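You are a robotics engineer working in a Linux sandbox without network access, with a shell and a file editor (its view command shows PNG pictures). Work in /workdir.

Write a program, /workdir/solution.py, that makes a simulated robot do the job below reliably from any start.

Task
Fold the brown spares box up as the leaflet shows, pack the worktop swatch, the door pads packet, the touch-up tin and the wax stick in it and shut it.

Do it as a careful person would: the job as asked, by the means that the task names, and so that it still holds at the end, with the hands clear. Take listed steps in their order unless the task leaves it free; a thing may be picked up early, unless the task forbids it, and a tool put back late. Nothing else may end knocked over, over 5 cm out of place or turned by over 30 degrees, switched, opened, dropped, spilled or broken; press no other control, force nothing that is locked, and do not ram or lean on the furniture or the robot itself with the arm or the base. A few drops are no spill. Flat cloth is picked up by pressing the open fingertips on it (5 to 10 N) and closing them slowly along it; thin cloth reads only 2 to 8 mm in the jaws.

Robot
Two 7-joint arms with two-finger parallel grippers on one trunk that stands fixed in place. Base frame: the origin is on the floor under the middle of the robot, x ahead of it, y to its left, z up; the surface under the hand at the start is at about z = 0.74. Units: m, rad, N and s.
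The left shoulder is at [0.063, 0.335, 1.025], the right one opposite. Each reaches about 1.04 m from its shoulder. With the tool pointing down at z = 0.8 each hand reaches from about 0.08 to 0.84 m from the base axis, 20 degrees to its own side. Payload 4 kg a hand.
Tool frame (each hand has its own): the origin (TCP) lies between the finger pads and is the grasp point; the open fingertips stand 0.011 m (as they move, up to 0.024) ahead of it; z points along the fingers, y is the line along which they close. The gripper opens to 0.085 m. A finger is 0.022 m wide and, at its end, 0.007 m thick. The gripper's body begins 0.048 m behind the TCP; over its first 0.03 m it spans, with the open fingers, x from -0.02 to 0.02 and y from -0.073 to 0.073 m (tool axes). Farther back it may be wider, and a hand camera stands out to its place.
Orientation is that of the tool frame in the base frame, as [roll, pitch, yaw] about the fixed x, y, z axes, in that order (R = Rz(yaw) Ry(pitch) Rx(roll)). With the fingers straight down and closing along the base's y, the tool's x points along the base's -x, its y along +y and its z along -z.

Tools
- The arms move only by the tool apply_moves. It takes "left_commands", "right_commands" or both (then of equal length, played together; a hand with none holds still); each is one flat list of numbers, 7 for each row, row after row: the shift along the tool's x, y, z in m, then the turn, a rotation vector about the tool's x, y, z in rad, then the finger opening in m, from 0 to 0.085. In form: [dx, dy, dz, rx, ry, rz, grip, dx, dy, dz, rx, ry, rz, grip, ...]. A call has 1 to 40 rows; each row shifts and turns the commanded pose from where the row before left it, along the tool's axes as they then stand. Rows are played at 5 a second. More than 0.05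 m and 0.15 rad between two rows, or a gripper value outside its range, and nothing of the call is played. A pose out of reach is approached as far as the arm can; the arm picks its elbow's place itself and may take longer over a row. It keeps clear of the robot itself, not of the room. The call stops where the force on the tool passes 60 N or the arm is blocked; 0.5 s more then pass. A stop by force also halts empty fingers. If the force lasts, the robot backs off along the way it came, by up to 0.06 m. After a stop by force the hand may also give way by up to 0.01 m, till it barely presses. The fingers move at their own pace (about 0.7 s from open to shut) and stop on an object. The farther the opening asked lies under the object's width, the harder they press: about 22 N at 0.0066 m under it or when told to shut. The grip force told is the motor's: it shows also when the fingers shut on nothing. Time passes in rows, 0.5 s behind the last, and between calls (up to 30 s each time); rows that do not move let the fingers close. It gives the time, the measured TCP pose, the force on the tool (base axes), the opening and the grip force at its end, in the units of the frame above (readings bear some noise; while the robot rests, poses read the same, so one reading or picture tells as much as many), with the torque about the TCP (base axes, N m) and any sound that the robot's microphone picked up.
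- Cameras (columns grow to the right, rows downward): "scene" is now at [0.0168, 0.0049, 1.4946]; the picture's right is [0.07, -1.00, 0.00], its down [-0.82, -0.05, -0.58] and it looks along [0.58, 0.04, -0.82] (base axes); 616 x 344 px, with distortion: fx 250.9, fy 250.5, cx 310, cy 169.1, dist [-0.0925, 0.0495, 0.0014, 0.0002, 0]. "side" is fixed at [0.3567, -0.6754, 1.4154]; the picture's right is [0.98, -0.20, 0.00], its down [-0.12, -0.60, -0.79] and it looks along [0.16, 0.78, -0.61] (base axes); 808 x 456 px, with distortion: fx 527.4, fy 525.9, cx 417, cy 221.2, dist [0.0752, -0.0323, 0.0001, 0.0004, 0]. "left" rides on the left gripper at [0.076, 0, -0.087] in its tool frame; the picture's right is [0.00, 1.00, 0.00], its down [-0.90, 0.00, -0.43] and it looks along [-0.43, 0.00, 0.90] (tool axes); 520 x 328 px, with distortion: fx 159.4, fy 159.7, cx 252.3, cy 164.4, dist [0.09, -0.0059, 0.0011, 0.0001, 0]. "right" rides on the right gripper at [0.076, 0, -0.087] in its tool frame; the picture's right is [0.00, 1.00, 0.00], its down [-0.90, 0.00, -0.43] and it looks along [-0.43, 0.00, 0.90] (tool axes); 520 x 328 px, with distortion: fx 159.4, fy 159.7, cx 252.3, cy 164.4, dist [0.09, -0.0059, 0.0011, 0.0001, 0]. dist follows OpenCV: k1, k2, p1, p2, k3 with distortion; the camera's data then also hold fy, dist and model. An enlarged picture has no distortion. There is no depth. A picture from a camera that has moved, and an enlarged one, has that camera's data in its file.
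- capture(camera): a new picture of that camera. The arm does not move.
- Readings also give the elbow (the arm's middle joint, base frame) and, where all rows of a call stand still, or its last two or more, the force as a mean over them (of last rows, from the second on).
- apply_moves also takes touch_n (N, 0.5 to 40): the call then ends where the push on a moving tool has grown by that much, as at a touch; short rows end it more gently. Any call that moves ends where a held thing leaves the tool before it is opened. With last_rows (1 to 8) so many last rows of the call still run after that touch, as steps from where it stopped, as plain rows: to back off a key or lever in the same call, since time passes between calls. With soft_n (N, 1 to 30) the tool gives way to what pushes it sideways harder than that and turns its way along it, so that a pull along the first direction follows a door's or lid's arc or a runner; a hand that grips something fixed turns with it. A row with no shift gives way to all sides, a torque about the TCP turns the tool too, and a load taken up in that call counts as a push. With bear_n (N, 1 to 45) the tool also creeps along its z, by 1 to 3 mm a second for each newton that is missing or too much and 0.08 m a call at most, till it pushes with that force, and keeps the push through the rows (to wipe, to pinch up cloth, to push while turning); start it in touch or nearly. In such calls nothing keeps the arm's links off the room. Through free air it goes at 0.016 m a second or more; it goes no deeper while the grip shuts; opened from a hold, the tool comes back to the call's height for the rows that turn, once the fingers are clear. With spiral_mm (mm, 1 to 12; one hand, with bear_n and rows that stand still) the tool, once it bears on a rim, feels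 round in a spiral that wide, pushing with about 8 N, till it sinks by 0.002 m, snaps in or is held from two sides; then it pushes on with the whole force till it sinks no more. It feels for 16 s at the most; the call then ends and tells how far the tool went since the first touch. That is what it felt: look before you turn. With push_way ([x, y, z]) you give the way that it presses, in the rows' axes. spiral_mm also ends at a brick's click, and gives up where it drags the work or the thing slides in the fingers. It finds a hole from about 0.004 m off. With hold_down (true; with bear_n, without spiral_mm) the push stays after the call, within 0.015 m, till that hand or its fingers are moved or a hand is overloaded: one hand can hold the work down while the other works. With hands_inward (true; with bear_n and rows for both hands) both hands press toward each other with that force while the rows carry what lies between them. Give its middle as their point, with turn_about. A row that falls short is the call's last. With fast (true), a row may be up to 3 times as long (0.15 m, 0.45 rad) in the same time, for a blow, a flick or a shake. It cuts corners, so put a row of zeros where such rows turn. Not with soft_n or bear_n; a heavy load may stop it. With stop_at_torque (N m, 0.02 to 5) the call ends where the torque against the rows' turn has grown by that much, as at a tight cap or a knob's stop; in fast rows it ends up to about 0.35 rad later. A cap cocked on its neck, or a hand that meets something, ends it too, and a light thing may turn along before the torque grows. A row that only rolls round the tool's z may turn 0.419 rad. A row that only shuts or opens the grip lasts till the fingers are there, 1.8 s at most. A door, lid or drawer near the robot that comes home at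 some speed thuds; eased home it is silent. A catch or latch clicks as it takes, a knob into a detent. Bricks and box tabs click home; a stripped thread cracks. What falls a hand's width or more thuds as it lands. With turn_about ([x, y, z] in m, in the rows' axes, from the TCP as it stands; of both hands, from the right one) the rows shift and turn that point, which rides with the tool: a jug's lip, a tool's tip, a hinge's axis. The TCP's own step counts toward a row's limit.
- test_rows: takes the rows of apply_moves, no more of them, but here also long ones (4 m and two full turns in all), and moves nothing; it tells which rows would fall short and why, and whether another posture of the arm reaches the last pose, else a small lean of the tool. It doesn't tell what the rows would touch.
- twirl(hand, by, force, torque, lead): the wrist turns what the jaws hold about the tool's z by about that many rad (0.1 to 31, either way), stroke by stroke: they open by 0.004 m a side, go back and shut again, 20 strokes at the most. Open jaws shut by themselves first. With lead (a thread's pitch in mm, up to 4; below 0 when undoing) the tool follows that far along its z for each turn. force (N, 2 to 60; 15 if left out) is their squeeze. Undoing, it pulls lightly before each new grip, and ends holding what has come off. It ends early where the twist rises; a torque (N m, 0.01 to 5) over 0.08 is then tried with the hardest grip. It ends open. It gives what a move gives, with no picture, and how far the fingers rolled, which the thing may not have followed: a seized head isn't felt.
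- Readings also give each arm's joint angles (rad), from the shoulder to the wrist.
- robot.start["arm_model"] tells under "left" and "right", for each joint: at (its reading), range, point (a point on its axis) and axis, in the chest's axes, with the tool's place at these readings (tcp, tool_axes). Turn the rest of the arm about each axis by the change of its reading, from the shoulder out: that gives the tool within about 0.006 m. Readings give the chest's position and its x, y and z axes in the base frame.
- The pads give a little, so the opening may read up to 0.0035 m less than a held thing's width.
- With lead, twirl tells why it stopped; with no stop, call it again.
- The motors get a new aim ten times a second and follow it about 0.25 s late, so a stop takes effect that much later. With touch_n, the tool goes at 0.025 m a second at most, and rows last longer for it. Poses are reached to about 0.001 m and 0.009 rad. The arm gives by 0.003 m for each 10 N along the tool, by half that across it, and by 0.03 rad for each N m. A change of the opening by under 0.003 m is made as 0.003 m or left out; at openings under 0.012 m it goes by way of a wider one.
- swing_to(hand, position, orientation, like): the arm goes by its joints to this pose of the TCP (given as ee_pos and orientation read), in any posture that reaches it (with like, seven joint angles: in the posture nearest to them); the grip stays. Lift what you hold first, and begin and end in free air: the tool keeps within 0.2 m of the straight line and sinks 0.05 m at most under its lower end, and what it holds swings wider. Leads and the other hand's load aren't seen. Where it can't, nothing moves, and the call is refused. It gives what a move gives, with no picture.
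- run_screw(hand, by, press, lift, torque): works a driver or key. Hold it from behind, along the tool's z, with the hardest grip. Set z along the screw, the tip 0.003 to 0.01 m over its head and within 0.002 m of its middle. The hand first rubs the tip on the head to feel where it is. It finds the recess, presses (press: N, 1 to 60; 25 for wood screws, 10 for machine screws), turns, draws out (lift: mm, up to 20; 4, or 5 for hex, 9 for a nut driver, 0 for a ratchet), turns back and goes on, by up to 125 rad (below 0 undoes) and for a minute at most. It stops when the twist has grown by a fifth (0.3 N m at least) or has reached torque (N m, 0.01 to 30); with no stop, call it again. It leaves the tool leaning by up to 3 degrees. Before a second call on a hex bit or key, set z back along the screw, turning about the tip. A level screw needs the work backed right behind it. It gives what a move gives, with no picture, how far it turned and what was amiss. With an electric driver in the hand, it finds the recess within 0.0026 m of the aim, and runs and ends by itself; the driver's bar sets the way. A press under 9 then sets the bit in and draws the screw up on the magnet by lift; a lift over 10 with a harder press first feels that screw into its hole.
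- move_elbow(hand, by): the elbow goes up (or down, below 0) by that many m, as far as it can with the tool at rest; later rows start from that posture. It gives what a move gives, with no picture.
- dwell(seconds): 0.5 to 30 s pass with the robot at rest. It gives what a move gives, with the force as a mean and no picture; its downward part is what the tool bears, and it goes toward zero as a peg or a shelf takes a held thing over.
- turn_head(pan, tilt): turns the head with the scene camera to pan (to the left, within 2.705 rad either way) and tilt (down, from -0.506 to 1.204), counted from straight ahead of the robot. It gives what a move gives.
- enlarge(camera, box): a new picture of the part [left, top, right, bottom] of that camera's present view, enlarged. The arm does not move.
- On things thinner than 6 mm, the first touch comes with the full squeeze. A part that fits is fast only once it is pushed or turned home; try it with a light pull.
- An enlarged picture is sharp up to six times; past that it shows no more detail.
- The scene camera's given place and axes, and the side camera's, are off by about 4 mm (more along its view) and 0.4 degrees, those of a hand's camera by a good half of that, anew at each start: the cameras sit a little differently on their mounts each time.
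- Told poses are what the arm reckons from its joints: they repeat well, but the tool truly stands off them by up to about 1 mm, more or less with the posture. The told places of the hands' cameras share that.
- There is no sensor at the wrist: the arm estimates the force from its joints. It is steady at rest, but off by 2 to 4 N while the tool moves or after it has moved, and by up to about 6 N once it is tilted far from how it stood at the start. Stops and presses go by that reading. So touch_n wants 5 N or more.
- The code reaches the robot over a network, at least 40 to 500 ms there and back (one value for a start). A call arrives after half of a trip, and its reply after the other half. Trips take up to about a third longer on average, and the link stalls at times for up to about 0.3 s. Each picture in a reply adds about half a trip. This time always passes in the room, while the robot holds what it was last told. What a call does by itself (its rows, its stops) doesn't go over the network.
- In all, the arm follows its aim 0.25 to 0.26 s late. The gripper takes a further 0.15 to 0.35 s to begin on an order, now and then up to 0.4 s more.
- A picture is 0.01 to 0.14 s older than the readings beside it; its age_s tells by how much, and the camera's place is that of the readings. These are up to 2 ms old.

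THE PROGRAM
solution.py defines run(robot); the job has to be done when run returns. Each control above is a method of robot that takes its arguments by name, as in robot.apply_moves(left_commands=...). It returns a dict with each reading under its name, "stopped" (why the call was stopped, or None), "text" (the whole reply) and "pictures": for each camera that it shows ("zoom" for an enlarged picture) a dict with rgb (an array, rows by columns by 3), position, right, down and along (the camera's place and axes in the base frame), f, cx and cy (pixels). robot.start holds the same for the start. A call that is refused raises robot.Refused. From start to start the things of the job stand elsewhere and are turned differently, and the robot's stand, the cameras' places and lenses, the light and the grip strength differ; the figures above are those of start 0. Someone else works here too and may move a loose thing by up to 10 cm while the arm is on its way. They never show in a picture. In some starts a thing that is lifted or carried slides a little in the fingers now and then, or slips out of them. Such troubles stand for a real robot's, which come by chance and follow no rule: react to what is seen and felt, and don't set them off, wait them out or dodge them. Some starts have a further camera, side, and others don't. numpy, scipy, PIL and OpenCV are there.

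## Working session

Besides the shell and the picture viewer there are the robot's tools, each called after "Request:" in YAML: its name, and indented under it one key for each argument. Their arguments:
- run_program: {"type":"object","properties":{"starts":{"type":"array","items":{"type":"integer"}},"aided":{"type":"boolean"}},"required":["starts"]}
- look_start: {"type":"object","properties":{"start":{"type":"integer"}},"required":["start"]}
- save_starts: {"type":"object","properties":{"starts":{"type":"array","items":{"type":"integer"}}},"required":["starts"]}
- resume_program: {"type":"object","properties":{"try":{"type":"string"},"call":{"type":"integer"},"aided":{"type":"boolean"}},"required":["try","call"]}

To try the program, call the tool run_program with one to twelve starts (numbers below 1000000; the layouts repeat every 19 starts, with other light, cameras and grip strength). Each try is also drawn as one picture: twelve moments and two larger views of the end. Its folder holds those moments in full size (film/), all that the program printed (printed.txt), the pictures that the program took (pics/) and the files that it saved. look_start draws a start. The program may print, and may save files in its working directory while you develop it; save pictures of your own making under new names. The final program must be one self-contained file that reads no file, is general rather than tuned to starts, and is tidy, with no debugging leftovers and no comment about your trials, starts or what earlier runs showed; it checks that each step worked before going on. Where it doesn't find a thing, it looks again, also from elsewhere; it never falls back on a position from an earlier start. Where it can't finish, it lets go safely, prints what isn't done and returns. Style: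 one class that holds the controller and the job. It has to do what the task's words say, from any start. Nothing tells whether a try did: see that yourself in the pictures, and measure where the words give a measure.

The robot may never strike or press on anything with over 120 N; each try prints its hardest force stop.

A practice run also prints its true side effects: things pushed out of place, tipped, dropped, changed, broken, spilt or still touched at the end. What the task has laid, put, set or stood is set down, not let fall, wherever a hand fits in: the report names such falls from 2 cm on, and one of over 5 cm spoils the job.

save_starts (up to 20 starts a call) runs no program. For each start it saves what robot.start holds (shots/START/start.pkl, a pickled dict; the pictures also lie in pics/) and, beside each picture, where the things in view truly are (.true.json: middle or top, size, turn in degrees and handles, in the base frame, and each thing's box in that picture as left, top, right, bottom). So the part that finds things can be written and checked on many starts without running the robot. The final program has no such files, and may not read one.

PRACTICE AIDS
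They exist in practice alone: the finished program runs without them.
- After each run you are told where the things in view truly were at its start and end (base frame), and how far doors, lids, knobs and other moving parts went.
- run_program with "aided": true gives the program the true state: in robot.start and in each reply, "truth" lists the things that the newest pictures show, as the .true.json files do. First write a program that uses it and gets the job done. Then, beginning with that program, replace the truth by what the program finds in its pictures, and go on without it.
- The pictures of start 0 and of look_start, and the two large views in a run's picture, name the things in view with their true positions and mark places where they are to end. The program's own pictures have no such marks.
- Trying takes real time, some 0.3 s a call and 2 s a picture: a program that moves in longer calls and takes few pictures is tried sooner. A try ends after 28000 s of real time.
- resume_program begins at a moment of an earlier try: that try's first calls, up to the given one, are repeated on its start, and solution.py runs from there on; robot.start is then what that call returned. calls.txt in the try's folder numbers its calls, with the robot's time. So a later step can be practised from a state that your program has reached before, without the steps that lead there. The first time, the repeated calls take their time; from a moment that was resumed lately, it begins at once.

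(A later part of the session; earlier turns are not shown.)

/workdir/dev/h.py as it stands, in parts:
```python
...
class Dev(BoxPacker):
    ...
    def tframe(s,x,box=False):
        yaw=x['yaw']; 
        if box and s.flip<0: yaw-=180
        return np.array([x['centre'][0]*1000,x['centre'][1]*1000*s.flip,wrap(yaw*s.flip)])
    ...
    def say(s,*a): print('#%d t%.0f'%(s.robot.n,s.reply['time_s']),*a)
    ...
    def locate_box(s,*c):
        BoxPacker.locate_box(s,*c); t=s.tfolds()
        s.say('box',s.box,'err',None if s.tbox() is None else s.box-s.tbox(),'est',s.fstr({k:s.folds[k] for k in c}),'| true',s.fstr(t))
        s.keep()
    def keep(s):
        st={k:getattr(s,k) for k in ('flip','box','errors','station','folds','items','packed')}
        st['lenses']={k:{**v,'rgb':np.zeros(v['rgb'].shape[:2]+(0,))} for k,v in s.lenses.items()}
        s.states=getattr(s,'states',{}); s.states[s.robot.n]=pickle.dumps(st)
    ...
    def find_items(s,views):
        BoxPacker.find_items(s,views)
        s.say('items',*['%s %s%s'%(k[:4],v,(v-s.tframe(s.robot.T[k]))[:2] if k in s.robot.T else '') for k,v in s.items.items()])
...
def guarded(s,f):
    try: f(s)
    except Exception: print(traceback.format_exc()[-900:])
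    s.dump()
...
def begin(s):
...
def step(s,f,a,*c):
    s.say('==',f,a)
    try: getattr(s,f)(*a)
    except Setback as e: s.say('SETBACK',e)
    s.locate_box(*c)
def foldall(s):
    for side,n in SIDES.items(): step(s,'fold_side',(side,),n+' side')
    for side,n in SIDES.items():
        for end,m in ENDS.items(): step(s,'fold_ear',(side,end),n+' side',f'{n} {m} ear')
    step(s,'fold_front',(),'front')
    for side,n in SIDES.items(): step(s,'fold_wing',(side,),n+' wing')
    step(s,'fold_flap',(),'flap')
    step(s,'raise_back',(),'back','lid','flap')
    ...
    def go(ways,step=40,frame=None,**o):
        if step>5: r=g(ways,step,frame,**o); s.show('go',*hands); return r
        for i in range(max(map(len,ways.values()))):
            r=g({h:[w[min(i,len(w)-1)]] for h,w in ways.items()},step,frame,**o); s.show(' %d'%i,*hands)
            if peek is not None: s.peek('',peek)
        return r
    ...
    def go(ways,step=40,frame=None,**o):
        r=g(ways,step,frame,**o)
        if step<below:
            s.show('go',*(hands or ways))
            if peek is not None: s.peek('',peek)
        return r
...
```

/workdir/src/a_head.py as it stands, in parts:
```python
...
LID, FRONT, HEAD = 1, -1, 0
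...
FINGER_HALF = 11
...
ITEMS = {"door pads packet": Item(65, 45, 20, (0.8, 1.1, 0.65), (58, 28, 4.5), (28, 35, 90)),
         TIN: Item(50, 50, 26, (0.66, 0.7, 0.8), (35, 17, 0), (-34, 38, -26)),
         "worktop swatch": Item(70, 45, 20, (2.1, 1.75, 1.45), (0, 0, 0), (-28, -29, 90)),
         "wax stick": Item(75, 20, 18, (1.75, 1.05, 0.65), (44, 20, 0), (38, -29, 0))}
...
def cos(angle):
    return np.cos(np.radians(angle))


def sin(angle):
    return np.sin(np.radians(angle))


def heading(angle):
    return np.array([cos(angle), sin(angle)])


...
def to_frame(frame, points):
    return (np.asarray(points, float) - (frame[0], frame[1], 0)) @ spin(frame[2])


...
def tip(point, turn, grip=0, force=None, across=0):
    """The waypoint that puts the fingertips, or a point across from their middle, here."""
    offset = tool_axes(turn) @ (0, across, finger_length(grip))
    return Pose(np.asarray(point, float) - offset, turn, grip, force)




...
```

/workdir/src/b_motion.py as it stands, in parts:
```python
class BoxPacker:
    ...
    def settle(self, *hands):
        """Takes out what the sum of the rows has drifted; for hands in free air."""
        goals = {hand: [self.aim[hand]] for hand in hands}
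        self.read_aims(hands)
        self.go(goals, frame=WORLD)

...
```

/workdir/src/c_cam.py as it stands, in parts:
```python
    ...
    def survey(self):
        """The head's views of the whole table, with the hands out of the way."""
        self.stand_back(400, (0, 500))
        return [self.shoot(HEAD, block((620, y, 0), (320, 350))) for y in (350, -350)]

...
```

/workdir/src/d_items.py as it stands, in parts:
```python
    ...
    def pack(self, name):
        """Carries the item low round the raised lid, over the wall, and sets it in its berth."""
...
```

```bash
cd /workdir; cat dev/h.py dev/mk.sh dev/rs.sh dev/p.sh; for f in dev/x3.py dev/x4.py dev/x5.py; do echo "## $f"; cat $f; done; ls runs | tail -20
```

```text
# ---- development harness
import pickle, time, traceback
np.set_printoptions(precision=1,suppress=True,linewidth=200)
SHORT={'lid flap':'flap','lid':'lid','back wall':'back','front wall':'front','wall top':'top','inner wall':'inner'}
class Spy:
    def __init__(s,robot): s.r=robot; s.T={}; s.fresh={}; s.start=robot.start; s.Refused=robot.Refused; s.n=0; s.note(robot.start)
    def note(s,r):
        for x in r.get('truth') or []: s.T[x['name']]=s.fresh[x['name']]=x
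    def __getattr__(s,k):
        f=getattr(s.r,k)
        def call(**a):
            r=f(**a); s.n+=1; s.note(r)
            if k in('apply_moves','swing_to'):
                ex=[l for l in r['text'].split('\n') if l and not l.startswith(('time_s','left','right','chest','head')) and 'stops so far' not in l]
                if ex and (s.loud or 'held thing' not in r['text']): print('   !%d'%s.n,' | '.join(ex)[:200])
            return r
        return call
    loud=0
class Dev(BoxPacker):
    def __init__(s,robot):
        BoxPacker.__init__(s,Spy(robot)); s.saved=[]
    def tframe(s,x,box=False):
        yaw=x['yaw']; 
        if box and s.flip<0: yaw-=180
        return np.array([x['centre'][0]*1000,x['centre'][1]*1000*s.flip,wrap(yaw*s.flip)])
    def tbox(s):
        x=s.robot.T.get('brown spares box'); return None if x is None else s.tframe(x,True)
    def tfolds(s,T=None):
        o={}
        for k,x in (s.robot.fresh if T is None else T).items():
            if 'now' in x:
                n=k[17:]; a,c=('far','near') if s.flip<0 else ('near','far')
                o[SHORT.get(n) or n.replace('left',a).replace('right',c).replace('lid wing','wing')]=x['now']
        return o
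    def say(s,*a): print('#%d t%.0f'%(s.robot.n,s.reply['time_s']),*a)
    def show(s,tag,*hands):
        s.say(tag,*['|%s %s e%s F%s w%.0f'%('LF'[h<0],s.tcp(h),s.tcp(h)-to_frame(s.box,s.aim[h].tcp),s.push(h),s.opening(h)) for h in hands or HANDS])
    def fstr(s,f): return ' '.join('%s=%.0f'%(''.join(w[0] for w in k.split()) if ' ' in k else k,v) for k,v in sorted(f.items()) if abs(v)>1)
    def peek(s,tag='',cam=0):
        s.robot.fresh={}; s.shoot(cam,block((*to_world(s.box,(0,60,0))[:2],s.box[2]),(200,330),70))
        s.say('  peek',tag,None if s.tbox() is None else s.tbox()-s.box,s.fstr(s.tfolds()))
    def box_views(s,azimuth=0):
        s.robot.fresh={}; v=BoxPacker.box_views(s,azimuth)
        s.saved.append(dict(views=[tuple(w._replace(rgb=w.rgb.astype(np.float16))) for w in v],box=s.box,folds=dict(s.folds),true=s.tfolds(s.robot.T),fresh=s.tfolds(),tbox=s.tbox(),n=s.robot.n)); return v
    def locate_box(s,*c):
        BoxPacker.locate_box(s,*c); t=s.tfolds()
        s.say('box',s.box,'err',None if s.tbox() is None else s.box-s.tbox(),'est',s.fstr({k:s.folds[k] for k in c}),'| true',s.fstr(t))
        s.keep()
    def keep(s):
        st={k:getattr(s,k) for k in ('flip','box','errors','station','folds','items','packed')}
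        st['lenses']={k:{**v,'rgb':np.zeros(v['rgb'].shape[:2]+(0,))} for k,v in s.lenses.items()}
        s.states=getattr(s,'states',{}); s.states[s.robot.n]=pickle.dumps(st)
    def restore(s,blob):
        for k,v in pickle.loads(blob).items(): setattr(s,k,v)
        s.aim={}; s.read_aims()
    def find_items(s,views):
        BoxPacker.find_items(s,views)
        s.say('items',*['%s %s%s'%(k[:4],v,(v-s.tframe(s.robot.T[k]))[:2] if k in s.robot.T else '') for k,v in s.items.items()])
    def dump(s):
        pickle.dump(s.saved,open('saved.pkl','wb')); pickle.dump(getattr(s,'states',{}),open('states.pkl','wb'))
def resumed(robot):
    s=Dev(robot); s.restore(STATE); s.robot.n=CALL0; return s
def guarded(s,f):
    try: f(s)
    except Exception: print(traceback.format_exc()[-900:])
    s.dump()
def truefolds(s,v,c):
    t=s.tfolds(s.robot.T); s.folds.update(t); return {k:t.get(k,0) for k in c}
def begin(s):
    for h in sorted(HANDS,key=lambda h:-h*s.aim[h].tcp[1]): s.swing(h,np.array([400,h*500,235.]))
    s.set_up_cameras()
    s.box=search_box(s.survey(),{},np.array([560.,0]),(200,300),range(0,360,5),8)
    if cos(s.box[2])<0: s.flip=-1; s.box=np.array([s.box[0],-s.box[1],180-s.box[2]]); s.aim={}; s.read_aims()
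    s.box[2]=wrap(s.box[2])
    s.station=np.array([s.table_edge()+OVER_EDGE,-60,0]); s.say('station',s.station,s.box,s.tbox())
    s.clear_the_way()
    for i in range(4):
        s.locate_box()
        if (abs(s.box-s.station)<(8,15,2)).all(): break
        s.slide_box()
    s.calibrate(); s.locate_box()
def step(s,f,a,*c):
    s.say('==',f,a)
    try: getattr(s,f)(*a)
    except Setback as e: s.say('SETBACK',e)
    s.locate_box(*c)
def foldall(s):
    for side,n in SIDES.items(): step(s,'fold_side',(side,),n+' side')
    for side,n in SIDES.items():
        for end,m in ENDS.items(): step(s,'fold_ear',(side,end),n+' side',f'{n} {m} ear')
    step(s,'fold_front',(),'front')
    for side,n in SIDES.items(): step(s,'fold_wing',(side,),n+' wing')
    step(s,'fold_flap',(),'flap')
    step(s,'raise_back',(),'back','lid','flap')
def trace(s,hands=(),peek=None):
    """print after every waypoint"""
    g=s.go
    def go(ways,step=40,frame=None,**o):
        if step>5: r=g(ways,step,frame,**o); s.show('go',*hands); return r
        for i in range(max(map(len,ways.values()))):
            r=g({h:[w[min(i,len(w)-1)]] for h,w in ways.items()},step,frame,**o); s.show(' %d'%i,*hands)
            if peek is not None: s.peek('',peek)
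        return r
    s.go=go
    return g
def watch(s,hands=(),peek=None,below=5.1):
    g=s.go
    def go(ways,step=40,frame=None,**o):
        r=g(ways,step,frame,**o)
        if step<below:
            s.show('go',*(hands or ways))
            if peek is not None: s.peek('',peek)
        return r
    s.go=go
#!/bin/bash
cd /workdir; cat src/[a-z]_*.py > solution.py
if [ -n "$1" ]; then cat dev/h.py dev/$1.py >> solution.py; fi
python -m py_compile solution.py
#!/bin/bash
# rs.sh RUN CALL exp : build solution.py with the state saved at that call
cd /workdir; dev/mk.sh $3
python - $1 $2 <<'P'
import pickle,sys,base64
S=pickle.load(open('runs/%s/states.pkl'%sys.argv[1],'rb')); n=int(sys.argv[2]); k=max(k for k in S if k<=n)
print('state of call',k,'of',sorted(S))
open('solution.py','a').write('\nimport base64\nSTATE=base64.b64decode(%r)\nCALL0=%d\n'%(base64.b64encode(S[k]),n))
P
#!/bin/bash
# p.sh run from to : compact print
sed -n "${2:-1},${3:-60}p" runs/$1/printed.txt | sed -e 's/  LOOK */   >/' -e 's/\.[0-9]* / /g' -e 's/  */ /g' | cut -c1-${4:-175}
## dev/x3.py
Dev.rough_folds=lambda s,v,c:{}
def slide(self,goal,N,step,w,turn):
        spots={FRONT:np.array([0,-30,CARD]),LID:np.array([0,235,CARD])}
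        self.go({hand: [tip(spot + (0, 0, 100), turn,w), tip(spot + (0, 0, 8), turn,w)] for hand, spot in spots.items()})
        self.settle(*HANDS)
        ways = {}
        for hand, spot in spots.items():
            way = to_world(goal, spot) - to_world(self.box, spot)
            drag = 0.35*N * way / max(3, np.linalg.norm(way))
            ways[hand] = [tip(to_world(frame, spot), (frame[2]+turn[0], *turn[1:]), w, (*drag[:2] * (index > 0), -N))
                          for index, frame in enumerate(np.linspace(self.box, goal, 5))]
        self.go({h:w[:1] for h,w in ways.items()}, 5, WORLD)
        self.go({h:w[1:] for h,w in ways.items()}, step, WORLD)
        b0=self.box; self.box = goal; self.show('slid'); self.locate_box(); print('   ',N,step,w,turn,'asked',goal-b0,'got',self.box-b0)
def job(s):
    for i,a in enumerate(((12,8,0,(0,0,0)),(12,20,0,(0,0,0)),(6,8,0,(0,0,0)),(22,8,0,(0,0,0)),(12,8,50,(0,0,0)),(12,8,0,(0,15,0)),(12,3,0,(0,0,0)))):
        slide(s,np.array([580 if i%2==0 else 500,-60,0.]),*a)
def run(robot): guarded(resumed(robot),job)
## dev/x4.py
Dev.rough_folds=truefolds
def job(s):
    for i in range(4):
        if (abs(s.box-s.station)<(8,15,2)).all(): break
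        s.slide_box(); s.locate_box()
    foldall(s)
def run(robot): guarded(resumed(robot),job)
## dev/x5.py
Dev.rough_folds=truefolds
def job(s):
    watch(s,peek=0)
    step(s,'fold_side',(1,),'far side')
    step(s,'fold_wing',(1,),'far wing')
def run(robot): guarded(resumed(robot),job)
042_start14
043_start14
044_start14
045_start10
045_start33
045_start9
046_start33
047_start9
048_start1900
048_start1907
048_start1911
048_start1913
048_start1917
048_start1918
049_start1900
049_start1907
050_start1907
051_start1907
052_start1907
053_start1907
```

```bash
cd /workdir; sed -n '/^def under/,$p' dev/st.py; echo ------; cat dev/lib.py
```

```text
def under(rho,th,lean,f=1):
    """upper corner of L's fingertips at this radius and angle about the back crease"""
    return tip((0,86.6+rho*cs(th)+11*cs(lean),1.5+rho*sn(th)-11*sn(lean)),(90,0,lean),0,f=(0,-f*sn(th),f*cs(th)))
def lid_up(s,top=75):
    hold(s,'F',0,-10,lean=25)
    def flap(b,lean,w=0,t=0):
        root=np.array([86.6+218.1*cs(b),1.5+218.1*sn(b)]); p=root+14*np.array([sn(lean),cs(lean)])
        return tip((0,*p),(0,0,lean),w,f=(0,t*cs(b)-1.2*sn(b)*(t>0),t*sn(b)+1.2*cs(b)*(t>0)))
    s.go(L=[tip((0,350,90),(0,0,25),40),tip((0,345,70),(0,0,30),40),flap(0,30,40)],step=25); s.settle('L')
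    s.go(L=[flap(0,30,0)]*5); s.show('pinch'); s.look()
    for bs in ((3,7,12,18,24,30),(38,45,52,60),(68,top)):
        s.go(L=[flap(b,30-b*0.8,0,3) for b in bs],step=12); s.show('b%d'%bs[-1]); s.look()
    s.r.dwell(seconds=3)
    s.go(L=[flap(b,30-b*0.8,0) for b in np.linspace(top,32,6)],step=15); s.show('down'); s.look()
    p=flap(32,4,45); s.go(L=[p]*4+[(p[0]+(0,5,70),p[1],45)],step=15); s.look('rel')
    s.go(L=tip((0,370,250),(90,0,20),0)); s.look('rel'); up(s,'F')
def shut(s):
    o=(-90,0,-35)
    e=np.array([0,11*cs(35),11*sn(35)])
    s.go(F=[tip(e+(0,-83.3,110),o,0),tip(e+(0,-83.3,65),o,0)]); s.settle('F')
    s.go(F=[tip(e+(0,-83.3,58.3),o,0),tip(e+(0,-83.3,58.3),o,0,f=(0,0,-22))],step=5); s.show('F')
    s.go(L=[under(270,35,40),under(250,22,45),under(190,24,52)],step=20)
    s.go(L=[under(175,35,55),under(160,45,55),under(150,55,55)],step=12); s.show('55')
    s.go(L=[under(115,62,55),under(95,70,50),under(85,80,45),under(80,90,40)],step=10); s.show('90'); s.look()
    def on(l,r,lean,f):
        return tip((0,86.6-r*sn(l)+1.5*cs(l)+11*cs(lean),56.6+r*cs(l)+1.5*sn(l)-11*sn(lean)),(90,0,lean),0,f=(0,-f*cs(l),-f*sn(l)))
    s.go(L=[on(l,r,a,f) for l,r,a,f in ((5,25,40,5),(15,24,40,6),(25,22,40,7),(35,20,38,8),(45,18,36,9),(55,17,35,9))],step=4); s.show('l55'); s.look()
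    def clamp(l,f=25,h=0):
        return tip((0,86.6-6*sn(l)+1.5*cs(l),56.6+6*cs(l)+1.5*sn(l)),(90,0,90-l),0,f=(0,-h,-f))
    s.go(L=[clamp(55,12,4),clamp(55,25,3)],step=4); s.show('clamp'); s.look()
    s.go(F=[tip(e+(0,-83.3,59),o,0),tip(e+(0,-95,66),o,0),tip((0,-150,110),o,0)],step=10); s.show('F off'); s.look()
    s.go(L=[clamp(66,25,3)],turn=3); s.show('66'); s.look()
    def flap(l,f,lean,r=27,n=0):
        a=90+l+f; d=lambda t:np.array([cs(t),sn(t)])
        p=np.array([86.6,56.6])+163*d(90+l)+r*d(a)+1.5*d(a-90)
        return tip((0,p[0]-11*cs(lean),p[1]-11*sn(lean)),(-90,0,-lean),0,f=(0,*(-n*d(a-90))))
    s.go(F=[tip((0,-140,135),(-90,0,-35),0),flap(62,45,35)],step=15); s.settle('F'); s.look(cam='F')
    for l,f,n in ((66,58,1),(67,70,3),(68,84,5),(69,98,6),(72,100,6),(76,99,6),(79,96,6)):
        s.go(F=[flap(l,f,35,n=n)],step=3); s.show('flap %d %d'%(l,f)); s.look(cam='F')
    s.go(L=[clamp(79,25,3)],turn=3)
    s.go(F=[tip((0,-120,85),(-90,0,-35),0),tip((0,-110,130),(-90,0,-10),0)],step=8); s.show('off'); s.look()
    def top(y,z,f): return tip((0,y,z),(-90,0,0),0,f=(0,0,-f))
    s.go(F=[top(-50,110,0),top(-50,85,0),top(-50,58.1,3)],step=5); s.show('l90'); s.look()
    s.go(F=[top(-50,58.1,15)],L=[clamp(88,20,3)],step=4); s.show('l90'); s.look()
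    s.go(L=[clamp(88,0),tip((0,100,90),(90,0,10),0),tip((0,200,150),(90,0,10),0)],step=10); s.look()
    s.go(F=[top(-50,58.1,0),top(-50,65,0),top(-60,90,0),top(-160,160,0)],step=6); s.show('rel'); s.look()
    s.r.dwell(seconds=30); s.look()
------
import numpy as np, cv2, time, re
from scipy.spatial.transform import Rotation as Rot
np.set_printoptions(precision=4,suppress=True,linewidth=200)
def Rz(a): return Rot.from_euler('z',a,degrees=True).as_matrix()
def Rx(a): return Rot.from_euler('x',a,degrees=True).as_matrix()
def Ry(a): return Rot.from_euler('y',a,degrees=True).as_matrix()
DOWN=np.diag([-1.,1,-1])
def AZ(a): return Rz(a-180)@DOWN
def tiplen(w): return 11+(np.sqrt(57.15**2-(w/2-5)**2)-43.1)*13/13.85
def cs(a): return np.cos(np.radians(a))
def sn(a): return np.sin(np.radians(a))
def ORI(o):
    o=tuple(o)+(0,0) if np.ndim(o) else (o,0,0)
    return Rot.from_rotvec(np.radians([-o[2],o[1],0])).as_matrix()@AZ(o[0])
def UNORI(R,near):
    up=-R[:,2]; a=np.degrees(np.arccos(np.clip(up[2],-1,1))); d=up[:2]/max(1e-9,np.linalg.norm(up[:2]))*a
    x=Rot.from_rotvec(np.radians([-d[1],d[0],0])).as_matrix().T@R[:,0]
    az=np.degrees(np.arctan2(x[1],x[0]))
    return np.array([near+(az-near+180)%360-180,d[0],d[1]])
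def tip(p,o,w=0,dx=0,dy=0,f=None):
    return (np.array(p,float)-ORI(o)@np.array([dx,dy,tiplen(w)]),o,w,f)
class C:
    """poses are in the (maybe mirrored) box frame, mm"""
    def __init__(s,robot):
        s.clicks=0; s.verbose=0; s.r=robot; s.last=robot.start; s.cmd={}; s.grip={}; s.T={}; s.cams={}; s.az={}
        for h in ('left','right'):
            s.cmd[h]=s.meas(h); s.grip[h]=min(0.085,max(0,s.last[h+'_width']))
            d=np.array(s.last[h+'_ee_pos'])-s.last[h+'_elbow']; q7=np.degrees(s.last[h+'_joint angles'][6])
            s.az[h]=UNORI(s.cmd[h][1],np.degrees(np.arctan2(d[1],d[0]))+(q7 if h=='right' else -q7))[0]
        s.truth(robot.start)
    def truth(s,r):
        t=r.get('truth') or []
        for x in t: s.T[x['name'].replace('brown spares box ','')]=x
        return t
    def meas(s,h):
        return np.array(s.last[h+'_ee_pos']),Rot.from_euler('xyz',s.last[h+'_orientation']).as_matrix()
    def box(s,c=None,yaw=None):
        if c is None:
            b=s.T['brown spares box']; c=b['centre']; yaw=b['yaw']
        s.mir=cs(yaw)<0; s.M=np.diag([1.,-1 if s.mir else 1,1]); s.yaw=yaw
        s.c=np.array([c[0],c[1],0.74]); s.B=Rz(yaw+180*s.mir)@s.M
        s.H={'L':'right','F':'left'} if s.mir else {'L':'left','F':'right'}
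    def P(s,x,y,z): return s.c+s.B@np.array([x,y,z])/1000
    def inb(s,p): return (s.B.T@(np.array(p)-s.c)*1000).round(2)
    def pos(s,k): return s.inb(s.meas(s.H[k])[0])
    def cpos(s,k): return s.inb(s.cmd[s.H[k]][0])
    def cori(s,k): return UNORI(s.B.T@s.cmd[s.H[k]][1]@s.M,s.az[s.H[k]]*(-1 if s.mir else 1))
    def force(s,k): return s.B.T@np.array(s.last[s.H[k]+'_ft_force'])
    def go(s,L=None,F=None,step=40,turn=7.5,**kw):
        W={k:([w] if isinstance(w,tuple) else w) for k,w in (('L',L),('F',F)) if w is not None}
        n=max(len(w) for w in W.values())
        P={k:[] for k in W}; cur={k:(s.cpos(k),s.cori(k),s.grip[s.H[k]]*1000) for k in W}
        for i in range(n):
            m=1; tg={}
            for k,w in W.items():
                p,o,g,*f=w[min(i,len(w)-1)]
                if f and f[0] is not None: p=p+s.give(k,p)@f[0]
                if o is not None and not np.ndim(o): o=(o,0,0)
                tg[k]=tuple(c if v is None else np.array(v,float) for c,v in zip(cur[k],(p,o,g)))
                d=tg[k][1]-cur[k][1]
                m=max(m,int(np.ceil(np.linalg.norm(tg[k][0]-cur[k][0])/step)),int(np.ceil((abs(d[0])+np.hypot(d[1],d[2]))/turn)))
            for k in W:
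                for j in range(1,m+1):
                    P[k].append((cur[k][0]+(tg[k][0]-cur[k][0])*j/m,cur[k][1]+(tg[k][1]-cur[k][1])*j/m,tg[k][2]))
                cur[k]=tg[k]
        N=len(next(iter(P.values())))
        a=0
        while a<N:
            args={}
            for k in W:
                h=s.H[k]; p,R=s.cmd[h]; rows=[]
                for q,o,g in P[k][a:a+40]:
                    q=s.P(*q); Q=s.B@ORI(o)@s.M
                    rows+=list(R.T@(q-p))+list(Rot.from_matrix(R.T@Q).as_rotvec())+[g/1000]; p,R=q,Q
                args[h+'_commands']=[float(x) for x in rows]; s.cmd[h]=(p,R); s.grip[h]=g/1000; s.az[h]=o[0]*(-1 if s.mir else 1)
            r=s.last=s.r.apply_moves(**args,**kw)
            extra=[l for l in r['text'].split('\n') if not l.startswith(('time_s','left_','right_','chest','head','left joints','right joints'))]
            extra=[l for l in extra if 'stops so far' not in l]
            if extra and (s.verbose or 'held thing' not in r['text']): print('   !',' | '.join(extra)[:400])
            s.clicks+=r['text'].count('click')
            if 'out of reach' in r['text']: raise RuntimeError('reach')
            if r['stopped']:
                idle={k:[(s.cpos(k),s.cori(k),None)] for k in 'LF' if k not in W}
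                for k in 'LF': s.cmd[s.H[k]]=s.meas(s.H[k])
                if 'held thing' in r['stopped']:
                    a+=max(1,int(re.search(r'row (\d+)',r['text']).group(1))-1); 
                    rest={k:[(q,o,g) for q,o,g in P[k][min(a,N-1):]] for k in W}
                    return s.go(**rest,**idle,step=step,turn=turn,**kw)
                if idle: s.go(**idle,step=5)
                break
            a+=40
        return r
    def give(s,k,p):
        d=s.B.T@((s.P(*p)-(0.063,0.335 if s.H[k]=='left' else -0.335,0))*(1,1,0)); z=np.array([0,0,1.])
        return np.diag([.72,.72,1.2*np.linalg.norm(d)])+0.45*(np.outer(d,z)+np.outer(z,d))
    def bear(s,k,n,tol=2.5):
        for i in range(3):
            d=n-s.force(k)[2]
            if abs(d)<tol: break
            s.go(**{k:[(s.cpos(k),None,None,(0,0,-d))]*2},step=4)
    def press(s,k,n,rows=5,way=(0,0,-1),w=None,**kw):
        h=s.H[k]; R=s.meas(h)[1]
        if w is not None: s.grip[h]=w/1000
        r=s.last=s.r.apply_moves(**{h+'_commands':[0,0,0,0,0,0,float(s.grip[h])]*rows},bear_n=n,push_way=[float(x) for x in R.T@s.B@np.array(way,float)],**kw)
        s.clicks+=r['text'].count('click')
        print('   !!',' | '.join(l for l in r['text'].split('\n') if not l.startswith(('time_s','left_','right_','chest','head','left joints','right joints')))[:400])
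        s.cmd[h]=s.meas(h)
    def settle(s,ks='LF'):
        W={k:(s.cpos(k),s.cori(k),None) for k in ks}
        for k in ks: s.cmd[s.H[k]]=s.meas(s.H[k])
        s.go(**W)
    def show(s,tag='',ks='LF'):
        o='%s t=%.0f'%(tag,s.last['time_s']); f=lambda v:' '.join('%.1f'%x for x in v)
        for k in ks:
            o+=' |%s %s e[%s] F[%s] w%.0f'%(k,f(s.pos(k)),f(s.pos(k)-s.cpos(k)),f(s.force(k)),s.last[s.H[k]+'_width']*1000)
        print(o)
    def look(s,tag='',cam='side',at=(0,110,30),half=0.3):
        if cam in 'LF': r=s.r.enlarge(camera=s.H[cam],box=[102,100,402,290])
        else:
            if cam not in s.cams: s.cams[cam]=s.r.start.get('pictures',{}).get(cam) or s.r.capture(camera=cam)['pictures'][cam]
            p=s.cams[cam]
            d=s.P(*at)-p['position']; z=d@p['along']
            u=p['cx']+p['f']*(d@p['right'])/z; v=p['cy']+p['f']*(d@p['down'])/z; w=p['f']*half/z; hh=w*0.56
            H,Wd=p['rgb'].shape[:2]
            r=s.r.enlarge(camera=cam,box=[int(max(0,u-w)),int(max(0,v-hh)),int(min(Wd,u+w)),int(min(H,v+hh))])
        t=s.truth(r)
        b=[x for x in t if x['name']=='brown spares box']
        def nm(n):
            n=n[17:].replace('lid flap','FLAP').replace('lid wing','wing').replace('back wall','BACK').replace('front wall','FRONT').replace('wall top','TOP').replace('inner wall','INNER').replace('front ear','fe').replace('back ear','be')
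            a,c=('far','nr') if s.mir else ('nr','far')
            return n.replace('left ',a+'_').replace('right ',c+'_')
        for x in t:
            if 'now' in x: s.T[nm(x['name'])]=x
        print('  LOOK',tag,'%s %s t%s'%(s.inb(b[0]['centre']),round((b[0]['yaw']-s.yaw+180)%360-180)*(-1 if s.mir else 1),b[0].get('tilt')) if b else '',' '.join(sorted('%s=%.0f'%(nm(x['name']),x['now']) for x in t if 'now' in x and abs(x['now'])>0.6)))
        return r
    def relocate(s,tag='',**k):
        r=s.look(tag,**k); t=r['truth']
        b=[x for x in t if x['name']=='brown spares box'][0]
        ax=[np.arctan2(x['axis'][1],x['axis'][0])+(np.pi if 'front' in x['name'] else 0) for x in t if x['name'][17:] in ('back wall','front wall')]
        yaw=np.degrees(ax[0]) if ax else b['yaw']
        s.box(b['centre'],b['yaw']+np.clip((yaw-b['yaw']+180)%360-180,-.5,.5))
```

```bash
cd /workdir; cat >> src/e_fold.py <<'EOF'

    def shut(self):
        """Swings the lid over, tucks the flap in behind the front wall and presses the lid home."""
        def corner(point, hand, lean, force=None):
            """Puts the leaning fingertips' corner that is nearest the box's middle at this (y, z)."""
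            y, z = np.add(point, FINGER_HALF * np.array([hand * cos(lean), -sin(lean)]))
            return tip((0, y, z), (90 * hand, 0, hand * lean), 0, None if force is None else (0, *force))

        def under(out, angle, lean):
            return corner((86.6, 1.5) + out * heading(angle), LID, lean, heading(angle + 90))

        def on_lid(lid, out):
            return (86.6, 56.6) + out * heading(90 + lid) + 1.5 * heading(lid)

        def clamp(lid, down=25, ahead=3):
            return tip((0, *on_lid(lid, 6)), (90, 0, 90 - lid), 0, (0, -ahead, -down))

        def on_flap(lid, flap, force):
            point = (86.6, 56.6) + 163 * heading(90 + lid) + 27 * heading(90 + lid + flap) + 1.5 * heading(lid + flap)
            return corner(point, FRONT, 35, -force * heading(lid + flap))

        def on_wall(y, z, force=0):
            return tip((0, y + FINGER_HALF * cos(35), z + FINGER_HALF * sin(35)), (-90, 0, -35), 0, (0, 0, -force))

        def on_top(z, force=0):
            return tip((0, -50, z), (-90, 0, 0), 0, (0, 0, -force))

        back = self.folds["back"]
        self.go({FRONT: [on_wall(-83.3, 110), on_wall(-83.3, 65)]})
        self.settle(FRONT)
        self.go({FRONT: [on_wall(-83.3, 58.3), on_wall(-83.3, 58.3, 22)]}, 5)
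        self.go({LID: [under(280, back + 15, 35), under(270, back + 7, 40), under(250, back - 6, 45),
                       under(190, back - 4, 52)]}, 20)
        self.go({LID: [under(*place) for place in ((175, back + 8, 55), (160, 45, 55), (150, 55, 55), (115, 62, 55),
                                                   (95, 70, 50), (85, 80, 45), (80, 90, 40))]}, 10)
        self.go({LID: [corner(on_lid(lid, 25 - lid / 7), LID, 41 - lid / 9, -(5 + lid / 13) * heading(lid))
                       for lid in range(5, 56, 10)] + [clamp(55, 12, 4), clamp(55)]}, 4)
        self.go({FRONT: [on_wall(-83.3, 59), on_wall(-95, 66), on_wall(-160, 104)]}, 10)
        self.go({LID: list(map(clamp, (58, 61, 64, 66)))})
        self.go({FRONT: [on_wall(-150, 129), on_flap(62, 45, 0)]}, 15)
        self.settle(FRONT)
        self.go({FRONT: [on_flap(*place) for place in ((66, 58, 1), (67, 70, 3), (68, 84, 5), (69, 98, 6),
                                                       (72, 100, 6), (76, 99, 6), (79, 96, 6))]}, 3)
        self.go({LID: list(map(clamp, (69, 72, 75, 79)))})
        self.go({FRONT: [on_wall(-129, 79), tip((0, -110, 130), (-90, 0, -10))]}, 8)
        self.go({FRONT: [on_top(110), on_top(85), on_top(58.1, 3)]}, 5)
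        self.go({FRONT: [on_top(58.1, 15)], LID: [clamp(88, 20)]}, 4)
        self.go({LID: [clamp(88, 0, 0), tip((0, 100, 90), (90, 0, 10))]}, 10)
        self.go({FRONT: [on_top(58.1), on_top(65), on_top(90)]}, 6)
EOF
cat > dev/x6.py <<'EOF'
Dev.rough_folds=truefolds
def job(s):
    begin(s)
    foldall(s)
    s.find_items(s.survey()); s.keep()
    for name in ITEMS:
        s.say('== pack',name)
        try: s.pack(name)
        except Setback as e:
            s.say('SETBACK',e); s.load=None
        s.locate_box()
        if name in s.robot.T: s.say('  at',to_frame(s.box,(*s.tframe(s.robot.T[name])[:2],0)),s.tframe(s.robot.T[name])[2]-s.box[2],s.robot.T[name]['centre'][2])
    step(s,'shut',(),'back','lid','flap')
def run(robot): guarded(Dev(robot),job)
EOF
dev/mk.sh x6
```

```text
(no output)
```

Request:
run_program:
  starts: [1907,1900]
  aided: true

```text
start 1907: the program ran to its end; ended at 707 s after 354 calls; force stops 0; side effects: spare pads is still touched; picture: runs/054_start1907/film.png
truly, at the start (base frame, m): brown spares box middle [0.552, 0.017, 0.741], turned 154.0 degrees; worktop swatch middle [0.72, 0.349, 0.75], turned -79.0 degrees; brown spares box inside top [0.551, 0.015, 0.743], turned 154.0 degrees; door pads packet middle [0.598, -0.31, 0.75], turned 44.0 degrees; touch-up tin middle [0.514, 0.268, 0.753], turned 5.0 degrees; wax stick middle [0.789, 0.141, 0.749], turned 139.0 degrees; brown spares box back wall middle [0.501, -0.085, 0.741], turned to -0.0 degrees (shut 90.0, open 0.0); brown spares box left back ear middle [0.609, -0.137, 0.741], turned to 0.0 degrees (shut 90.0, open 0.0); brown spares box lid middle [0.453, -0.183, 0.741], turned to -0.0 degrees (shut 90.0, open 0.0); brown spares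 box left lid wing middle [0.548, -0.234, 0.741], turned to 0.0 degrees (shut 90.0, open 0.0); brown spares box left side middle [0.659, -0.036, 0.741], turned to -0.0 degrees (shut 90.0, open 0.0); brown spares box right back ear middle [0.396, -0.031, 0.741], turned to 0.0 degrees (shut 90.0, open 0.0); brown spares box right lid wing middle [0.354, -0.138, 0.741], turned to 0.0 degrees (shut 90.0, open 0.0); brown spares box lid flap middle [0.406, -0.276, 0.741], turned to 0.0 degrees (shut 90.0, open 0.0); brown spares box right side middle [0.446, 0.07, 0.741], turned to -0.0 degrees (shut 90.0, open 0.0); brown spares box right front ear middle [0.496, 0.171, 0.741], turned to -0.0 degrees (shut 90.0, open 0.0)
truly, at the end (base frame, m): brown spares box middle [0.537, 0.058, 0.741], turned -179.0 degrees; worktop swatch middle [0.709, 0.386, 0.75], turned -79.0 degrees; brown spares box inside top [0.537, 0.056, 0.743], turned -179.0 degrees; door pads packet middle [0.7, 0.022, 0.822], turned 1.0 degrees; touch-up tin middle [0.514, 0.38, 0.753], turned 5.0 degrees; wax stick middle [0.789, 0.141, 0.749], turned 139.0 degrees; brown spares box left side middle [0.632, 0.059, 0.769], turned to 81.8 degrees (shut 90.0, open 0.0); brown spares box left back ear middle [0.604, -0.028, 0.773], turned to 84.0 degrees (shut 90.0, open 0.0); brown spares box left front ear middle [0.603, 0.146, 0.773], turned to 81.7 degrees (shut 90.0, open 0.0); brown spares box left lid wing middle [0.624, -0.143, 0.825], turned to 96.7 degrees (shut 90.0, open 0.0); brown spares box back wall middle [0.538, -0.053, 0.754], turned to 27.7 degrees (shut 90.0, open 0.0); brown spares box inner wall middle [0.536, 0.158, 0.809], turned to 77.5 degrees (shut 90.0, open 0.0); brown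 spares box front wall middle [0.536, 0.16, 0.764], turned to 54.3 degrees (shut 90.0, open 0.0); brown spares box wall top middle [0.536, 0.178, 0.789], turned to 10.7 degrees (shut 90.0, open 0.0); brown spares box lid middle [0.539, -0.15, 0.804], turned to -0.5 degrees (shut 90.0, open 0.0); box leaflet middle [0.9, -0.134, 0.873], turned -91.0 degrees
truly, parts that move: brown spares box back wall turns from 90 (shut) to 0 (open) degrees: -0 at the start, -0.1 to 70.8 on the way, 27.7 at the end; brown spares box left back ear turns from 90 (shut) to 0 (open) degrees: 0 at the start, -26.9 to 159.5 on the way, 84 at the end; brown spares box lid turns from 90 (shut) to 0 (open) degrees: -0 at the start, -0.5 to 6.7 on the way, -0.5 at the end; brown spares box left lid wing turns from 90 (shut) to 0 (open) degrees: 0 at the start, 0 to 170.1 on the way, 96.7 at the end; brown spares box left side turns from 90 (shut) to 0 (open) degrees: -0 at the start, -0 to 146.1 on the way, 81.8 at the end; brown spares box right back ear turns from 90 (shut) to 0 (open) degrees: 0 at the start, 0 to 0.1 on the way, 0 at the end; brown spares box right lid wing turns from 90 (shut) to 0 (open) degrees: 0 at the start, 0 to 163.7 on the way, 93.5 at the end; brown spares box lid flap turns from 90 (shut) to 0 (open) degrees: 0 at the start, 0 to 92.3 on the way, 51.1 at the end
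#164 t251 == fold_ear (1, 1)
#176 t274 box [535.7 -60.    1.4] err [ 1.7 -1.   0.4] est fbe=84 fs=84 | true fbe=84 ffe=-10 fs=83
#176 t274 == fold_ear (1, -1)
#188 t299 box [536.  -58.3   0.4] err [ 2.  -0.3  0.4] est ffe=83 fs=84 | true fbe=84 ffe=82 fs=83
#188 t299 == fold_ear (-1, 1)
#200 t322 box [535.4 -58.2   0.3] err [ 1.4 -0.2  0.3] est nbe=7 ns=-5 | true fbe=84 ffe=82 ns=11
#200 t322 == fold_ear (-1, -1)
#212 t344 box [535.5 -58.3   0.3] err [ 1.5 -0.3  0.3] est nfe=11 ns=-10 | true fbe=84 ffe=82 ns=11
#212 t344 == fold_front ()
#257 t482 box [535.4 -60.2  -0.3] err [ 1.4 -1.2 -0.3] est front=55 | true fbe=84 ffe=82 fs=82 front=54 inner=78 ns=11 top=11
#257 t482 == fold_wing (1,)
#278 t539 box [536.3 -58.4   0.9] err [ 1.3 -0.4 -0.1] est fw=98 | true fbe=84 ffe=82 fs=82 fw=97 front=54 inner=78 ns=11 top=11
#278 t539 == fold_wing (-1,)
#299 t590 box [537.3 -59.1  -0.6] err [ 1.3 -0.1 -0.6] est nw=94 | true fbe=84 ffe=82 fs=82 fw=97 front=54 inner=78 ns=11 nw=94 top=11
#299 t590 == fold_flap ()
#320 t637 box [539.  -58.2  -0.8] err [ 2.  -0.2  0.2] est flap=51 | true fbe=84 ffe=82 fs=82 fw=97 flap=51 front=54 inner=78 ns=11 nw=94 top=11
#320 t637 == raise_back ()
#337 t675 box [538.4 -58.1  -0.6] err [ 1.4 -0.1  0.4] est back=29 flap=50 lid=-2 | true back=28 fbe=84 ffe=82 fs=82 fw=97 flap=51 front=54 inner=78 ns=11 nw=94 top=11
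#342 t680 items door [603.2 399.2 315. ][ 3.2 -0.8] work [ 709.  -383.4   79. ][0.  2.6] touc [ 519.2 -379.4   -6. ][5.2 0.6] wax  [ 787.8 -139.6   41. ][-1.2  1.4]
#342 t680 == pack door pads packet
#352 t703 SETBACK a pose was out of reach
~~~~~~^^^^^^^^^^^
  File "solution.py", line 575, in box_views
    self.stand_back(min(middle[0], 560) - 30 * cos(azimuth), (middle[1], 250 - 50 * sin(azimuth)), azimuth)
    ~~~~~~~~~~~~~~~^^^^^^^^^^^^^^^^^^^^^^^^^^^^^^^^^^^^^^^^^^^^^^^^^^^^^^^^^^^^^^^^^^^^^^^^^^^^^^^^^^^^^^^^
  File "solution.py", line 517, in stand_back
    self.rise(HANDS, 150)
    ~~~~~~~~~^^^^^^^^^^^^
  File "solution.py", line 513, in rise
    self.go({hand: [Pose((*self.aim[hand].tcp[:2], max(self.aim[hand].tcp[2], z)))] for hand in hands}, 25, WORLD)
    ~~~~~~~^^^^^^^^^^^^^^^^^^^^^^^^^^^^^^^^^^^^^^^^^^^^^^^^^^^^^^^^^^^^^^^^^^^^^^^^^^^^^^^^^^^^^^^^^^^^^^^^^^^^^^^
  File "solution.py", line 451, in go
    return self.play(paths, step, options)
           ~~~~~~~~~^^^^^^^^^^^^^^^^^^^^^^
  File "solution.py", line 473, in play
    raise Setback("a pose was out of reach")
<run_path>.Setback: a pose was out of reach

start 1900: the program ran to its end; ended at 783 s after 391 calls; force stops 0; side effects: none; picture: runs/054_start1900/film.png
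truly, at the start (base frame, m): brown spares box middle [0.621, -0.084, 0.741], turned 4.0 degrees; worktop swatch middle [0.398, 0.33, 0.75], turned 101.0 degrees; brown spares box inside top [0.62, -0.082, 0.743], turned 4.0 degrees; door pads packet middle [0.408, -0.028, 0.75], turned -81.0 degrees; touch-up tin middle [0.495, 0.364, 0.753], turned -145.0 degrees; wax stick middle [0.777, 0.34, 0.749], turned -5.0 degrees; brown spares box left side middle [0.502, -0.092, 0.741], turned to 0.0 degrees (shut 90.0, open 0.0); brown spares box left back ear middle [0.494, 0.021, 0.741], turned to 0.0 degrees (shut 90.0, open 0.0); brown spares box left front ear middle [0.509, -0.204, 0.741], turned to -0.0 degrees (shut 90.0, open 0.0); brown spares box lid flap middle [0.598, 0.243, 0.741], turned to 0.0 degrees (shut 90.0, open 0.0); brown spares box left lid wing middle [0.497, 0.135, 0.741], turned to 0.0 degrees (shut 90.0, open 0.0); brown spares box back wall middle [0.613, 0.03, 0.741], turned to -0.0 degrees (shut 90.0, open 0.0); brown spares box front wall middle [0.628, -0.198, 0.741], turned to -0.0 degrees (shut 90.0, open 0.0); brown spares box wall top middle [0.63, -0.228, 0.741], turned to -0.0 degrees (shut 90.0, open 0.0); brown spares box lid middle [0.605, 0.139, 0.741], turned to 0.0 degrees (shut 90.0, open 0.0); brown spares box inner wall middle [0.632, -0.259, 0.741], turned to -0.0 degrees (shut 90.0, open 0.0)
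truly, at the end (base frame, m): brown spares box middle [0.473, -0.093, 0.741], turned 1.0 degrees; worktop swatch middle [0.445, -0.116, 0.753], turned 91.0 degrees; brown spares box inside top [0.473, -0.091, 0.743], turned 1.0 degrees; door pads packet middle [0.501, -0.057, 0.753], turned 91.0 degrees; touch-up tin middle [0.438, -0.053, 0.756], turned -174.0 degrees; wax stick middle [0.511, -0.118, 0.752], turned 1.0 degrees; brown spares box lid flap middle [0.468, 0.171, 0.893], turned to 51.8 degrees (shut 90.0, open 0.0); brown spares box lid middle [0.469, 0.104, 0.822], turned to -0.3 degrees (shut 90.0, open 0.0); brown spares box left lid wing middle [0.361, 0.102, 0.828], turned to 13.0 degrees (shut 90.0, open 0.0); brown spares box right front ear middle [0.542, -0.179, 0.774], turned to 82.0 degrees (shut 90.0, open 0.0); brown spares box wall top middle [0.475, -0.238, 0.742], turned to 0.8 degrees (shut 90.0, open 0.0); brown spares box inner wall middle [0.476, -0.268, 0.742], turned to 1.0 degrees (shut 90.0, open 0.0); brown spares box front wall middle [0.475, -0.207, 0.742], turned to 0.0 degrees (shut 90.0, open 0.0); brown spares box right lid wing middle [0.554, 0.096, 0.841], turned to 95.5 degrees (shut 90.0, open 0.0); brown spares box left front ear middle [0.356, -0.207, 0.747], turned to 0.0 degrees (shut 90.0, open 0.0); brown spares box right side middle [0.569, -0.091, 0.769], turned to 79.7 degrees (shut 90.0, open 0.0)
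truly, parts that move: brown spares box left side turns from 90 (shut) to 0 (open) degrees: 0 at the start, 0 to 32.1 on the way, 12.2 at the end; brown spares box left back ear turns from 90 (shut) to 0 (open) degrees: 0 at the start, 0 to 0.2 on the way, 0.1 at the end; brown spares box left front ear turns from 90 (shut) to 0 (open) degrees: -0 at the start, -0 to 0.1 on the way, 0 at the end; brown spares box lid flap turns from 90 (shut) to 0 (open) degrees: 0 at the start, 0 to 93.3 on the way, 51.8 at the end; brown spares box left lid wing turns from 90 (shut) to 0 (open) degrees: 0 at the start, 0 to 32.2 on the way, 13 at the end; brown spares box back wall turns from 90 (shut) to 0 (open) degrees: -0 at the start, -0.1 to 90.5 on the way, 75.2 at the end; brown spares box front wall turns from 90 (shut) to 0 (open) degrees: -0 at the start, -0 to 0.6 on the way, 0 at the end; brown spares box wall top turns from 90 (shut) to 0 (open) degrees: -0 at the start, -0 to 1.1 on the way, 0.8 at the end
 1.9] err [ 1.1 -0.7 -0.1] est ffe=85 fs=84 | true fbe=81 ffe=82 fs=84
#154 t278 == fold_ear (-1, 1)
#166 t301 box [469.  -65.8   1.9] err [ 1.  -0.8 -0.1] est ns=12 | true fbe=81 ffe=82 ns=13
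#166 t301 == fold_ear (-1, -1)
#178 t324 box [468.9 -65.8   1.9] err [ 0.9 -0.8 -0.1] est ns=12 | true fbe=81 ffe=82 ns=13
#178 t324 == fold_front ()
#187 t347 SETBACK the fingers slipped off the card's edge
#194 t355 box [467.5 -49.4   2.1] err [ 0.5 -0.4  0.1] est  | true fbe=81 ffe=82 fs=84 inner=1 ns=12 top=1
#194 t355 == fold_wing (1,)
#215 t414 box [467.4 -48.8   3.7] err [ 0.4 -0.8 -0.3] est fw=98 | true fbe=81 ffe=82 fs=84 fw=96 inner=1 ns=12 top=1
#215 t414 == fold_wing (-1,)
#236 t469 box [469.4 -50.4   1.2] err [ 0.4 -0.4  0.2] est nw=10 | true fbe=81 ffe=82 fs=84 fw=96 inner=1 ns=12 nw=13
#236 t469 == fold_flap ()
#257 t517 box [470.5 -51.9   1.3] err [ 0.5 -0.9  0.3] est flap=52 | true fbe=81 ffe=82 fs=84 fw=96 flap=52 inner=1 ns=12 nw=13
#257 t517 == raise_back ()
#274 t558 box [474.5 -49.7   2. ] err [ 0.5 -0.7  0. ] est back=25 flap=52 lid=2 | true back=28 fbe=81 ffe=82 fs=81 fw=96 flap=52 inner=1 ns=12 nw=13
#279 t564 items touc [496. 363.  34.][ 1. -1.] work [410.4 411.8 101. ][ 0.4 -1.2] wax  [778.  339.8  -6. ][ 1.  -0.2] door [592.  400.6  99. ][ 1.  -0.4]
#279 t564 == pack door pads packet
#301 t609 box [474.  -49.7   2. ] err [-0.  -0.7  0. ] est  | true back=28 fbe=81 ffe=82 fs=81 fw=96 flap=52 inner=1 ns=12 nw=13
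#301 t609   at [29.2 33.7  0. ] 89.95939767768144 0.753
#301 t609 == pack touch-up tin
#323 t646 box [474.2 -49.7   2. ] err [ 0.2 -0.7 -0. ] est  | true back=28 fbe=81 ffe=82 fs=81 fw=96 flap=52 inner=1 ns=12 nw=13
#323 t646   at [-33.9  37.9   0. ] -174.99204033335164 0.756
#323 t646 == pack worktop swatch
#345 t687 box [474.2 -49.7   2. ] err [ 0.2 -0.7  0. ] est  | true back=28 fbe=81 ffe=82 fs=81 fw=96 flap=52 inner=1 ns=12 nw=13
#345 t687   at [-28.2 -28.3   0. ] 89.96489938580488 0.753
#345 t687 == pack wax stick
   !358 stopped in row 7 (left hand): the force on the tool changed by as much as was asked; the commanded pose now lies on the row's line, as far along as the tool got
#368 t723 box [474.2 -49.8   2. ] err [ 0.2 -0.8 -0. ] est  | true back=28 fbe=81 ffe=82 fs=81 fw=96 flap=52 inner=1 ns=12 nw=13
#368 t723   at [ 36.8 -30.5   0. ] 0.00923699042077053 0.752
#368 t723 == shut ()
#391 t782 box [473.  -93.2   1.2] err [-0.  -0.2  0.2] est back=54 flap=52 lid=23 | true back=75 fbe=86 ffe=82 fs=80 fw=96 flap=52 ns=12 nw=13
```

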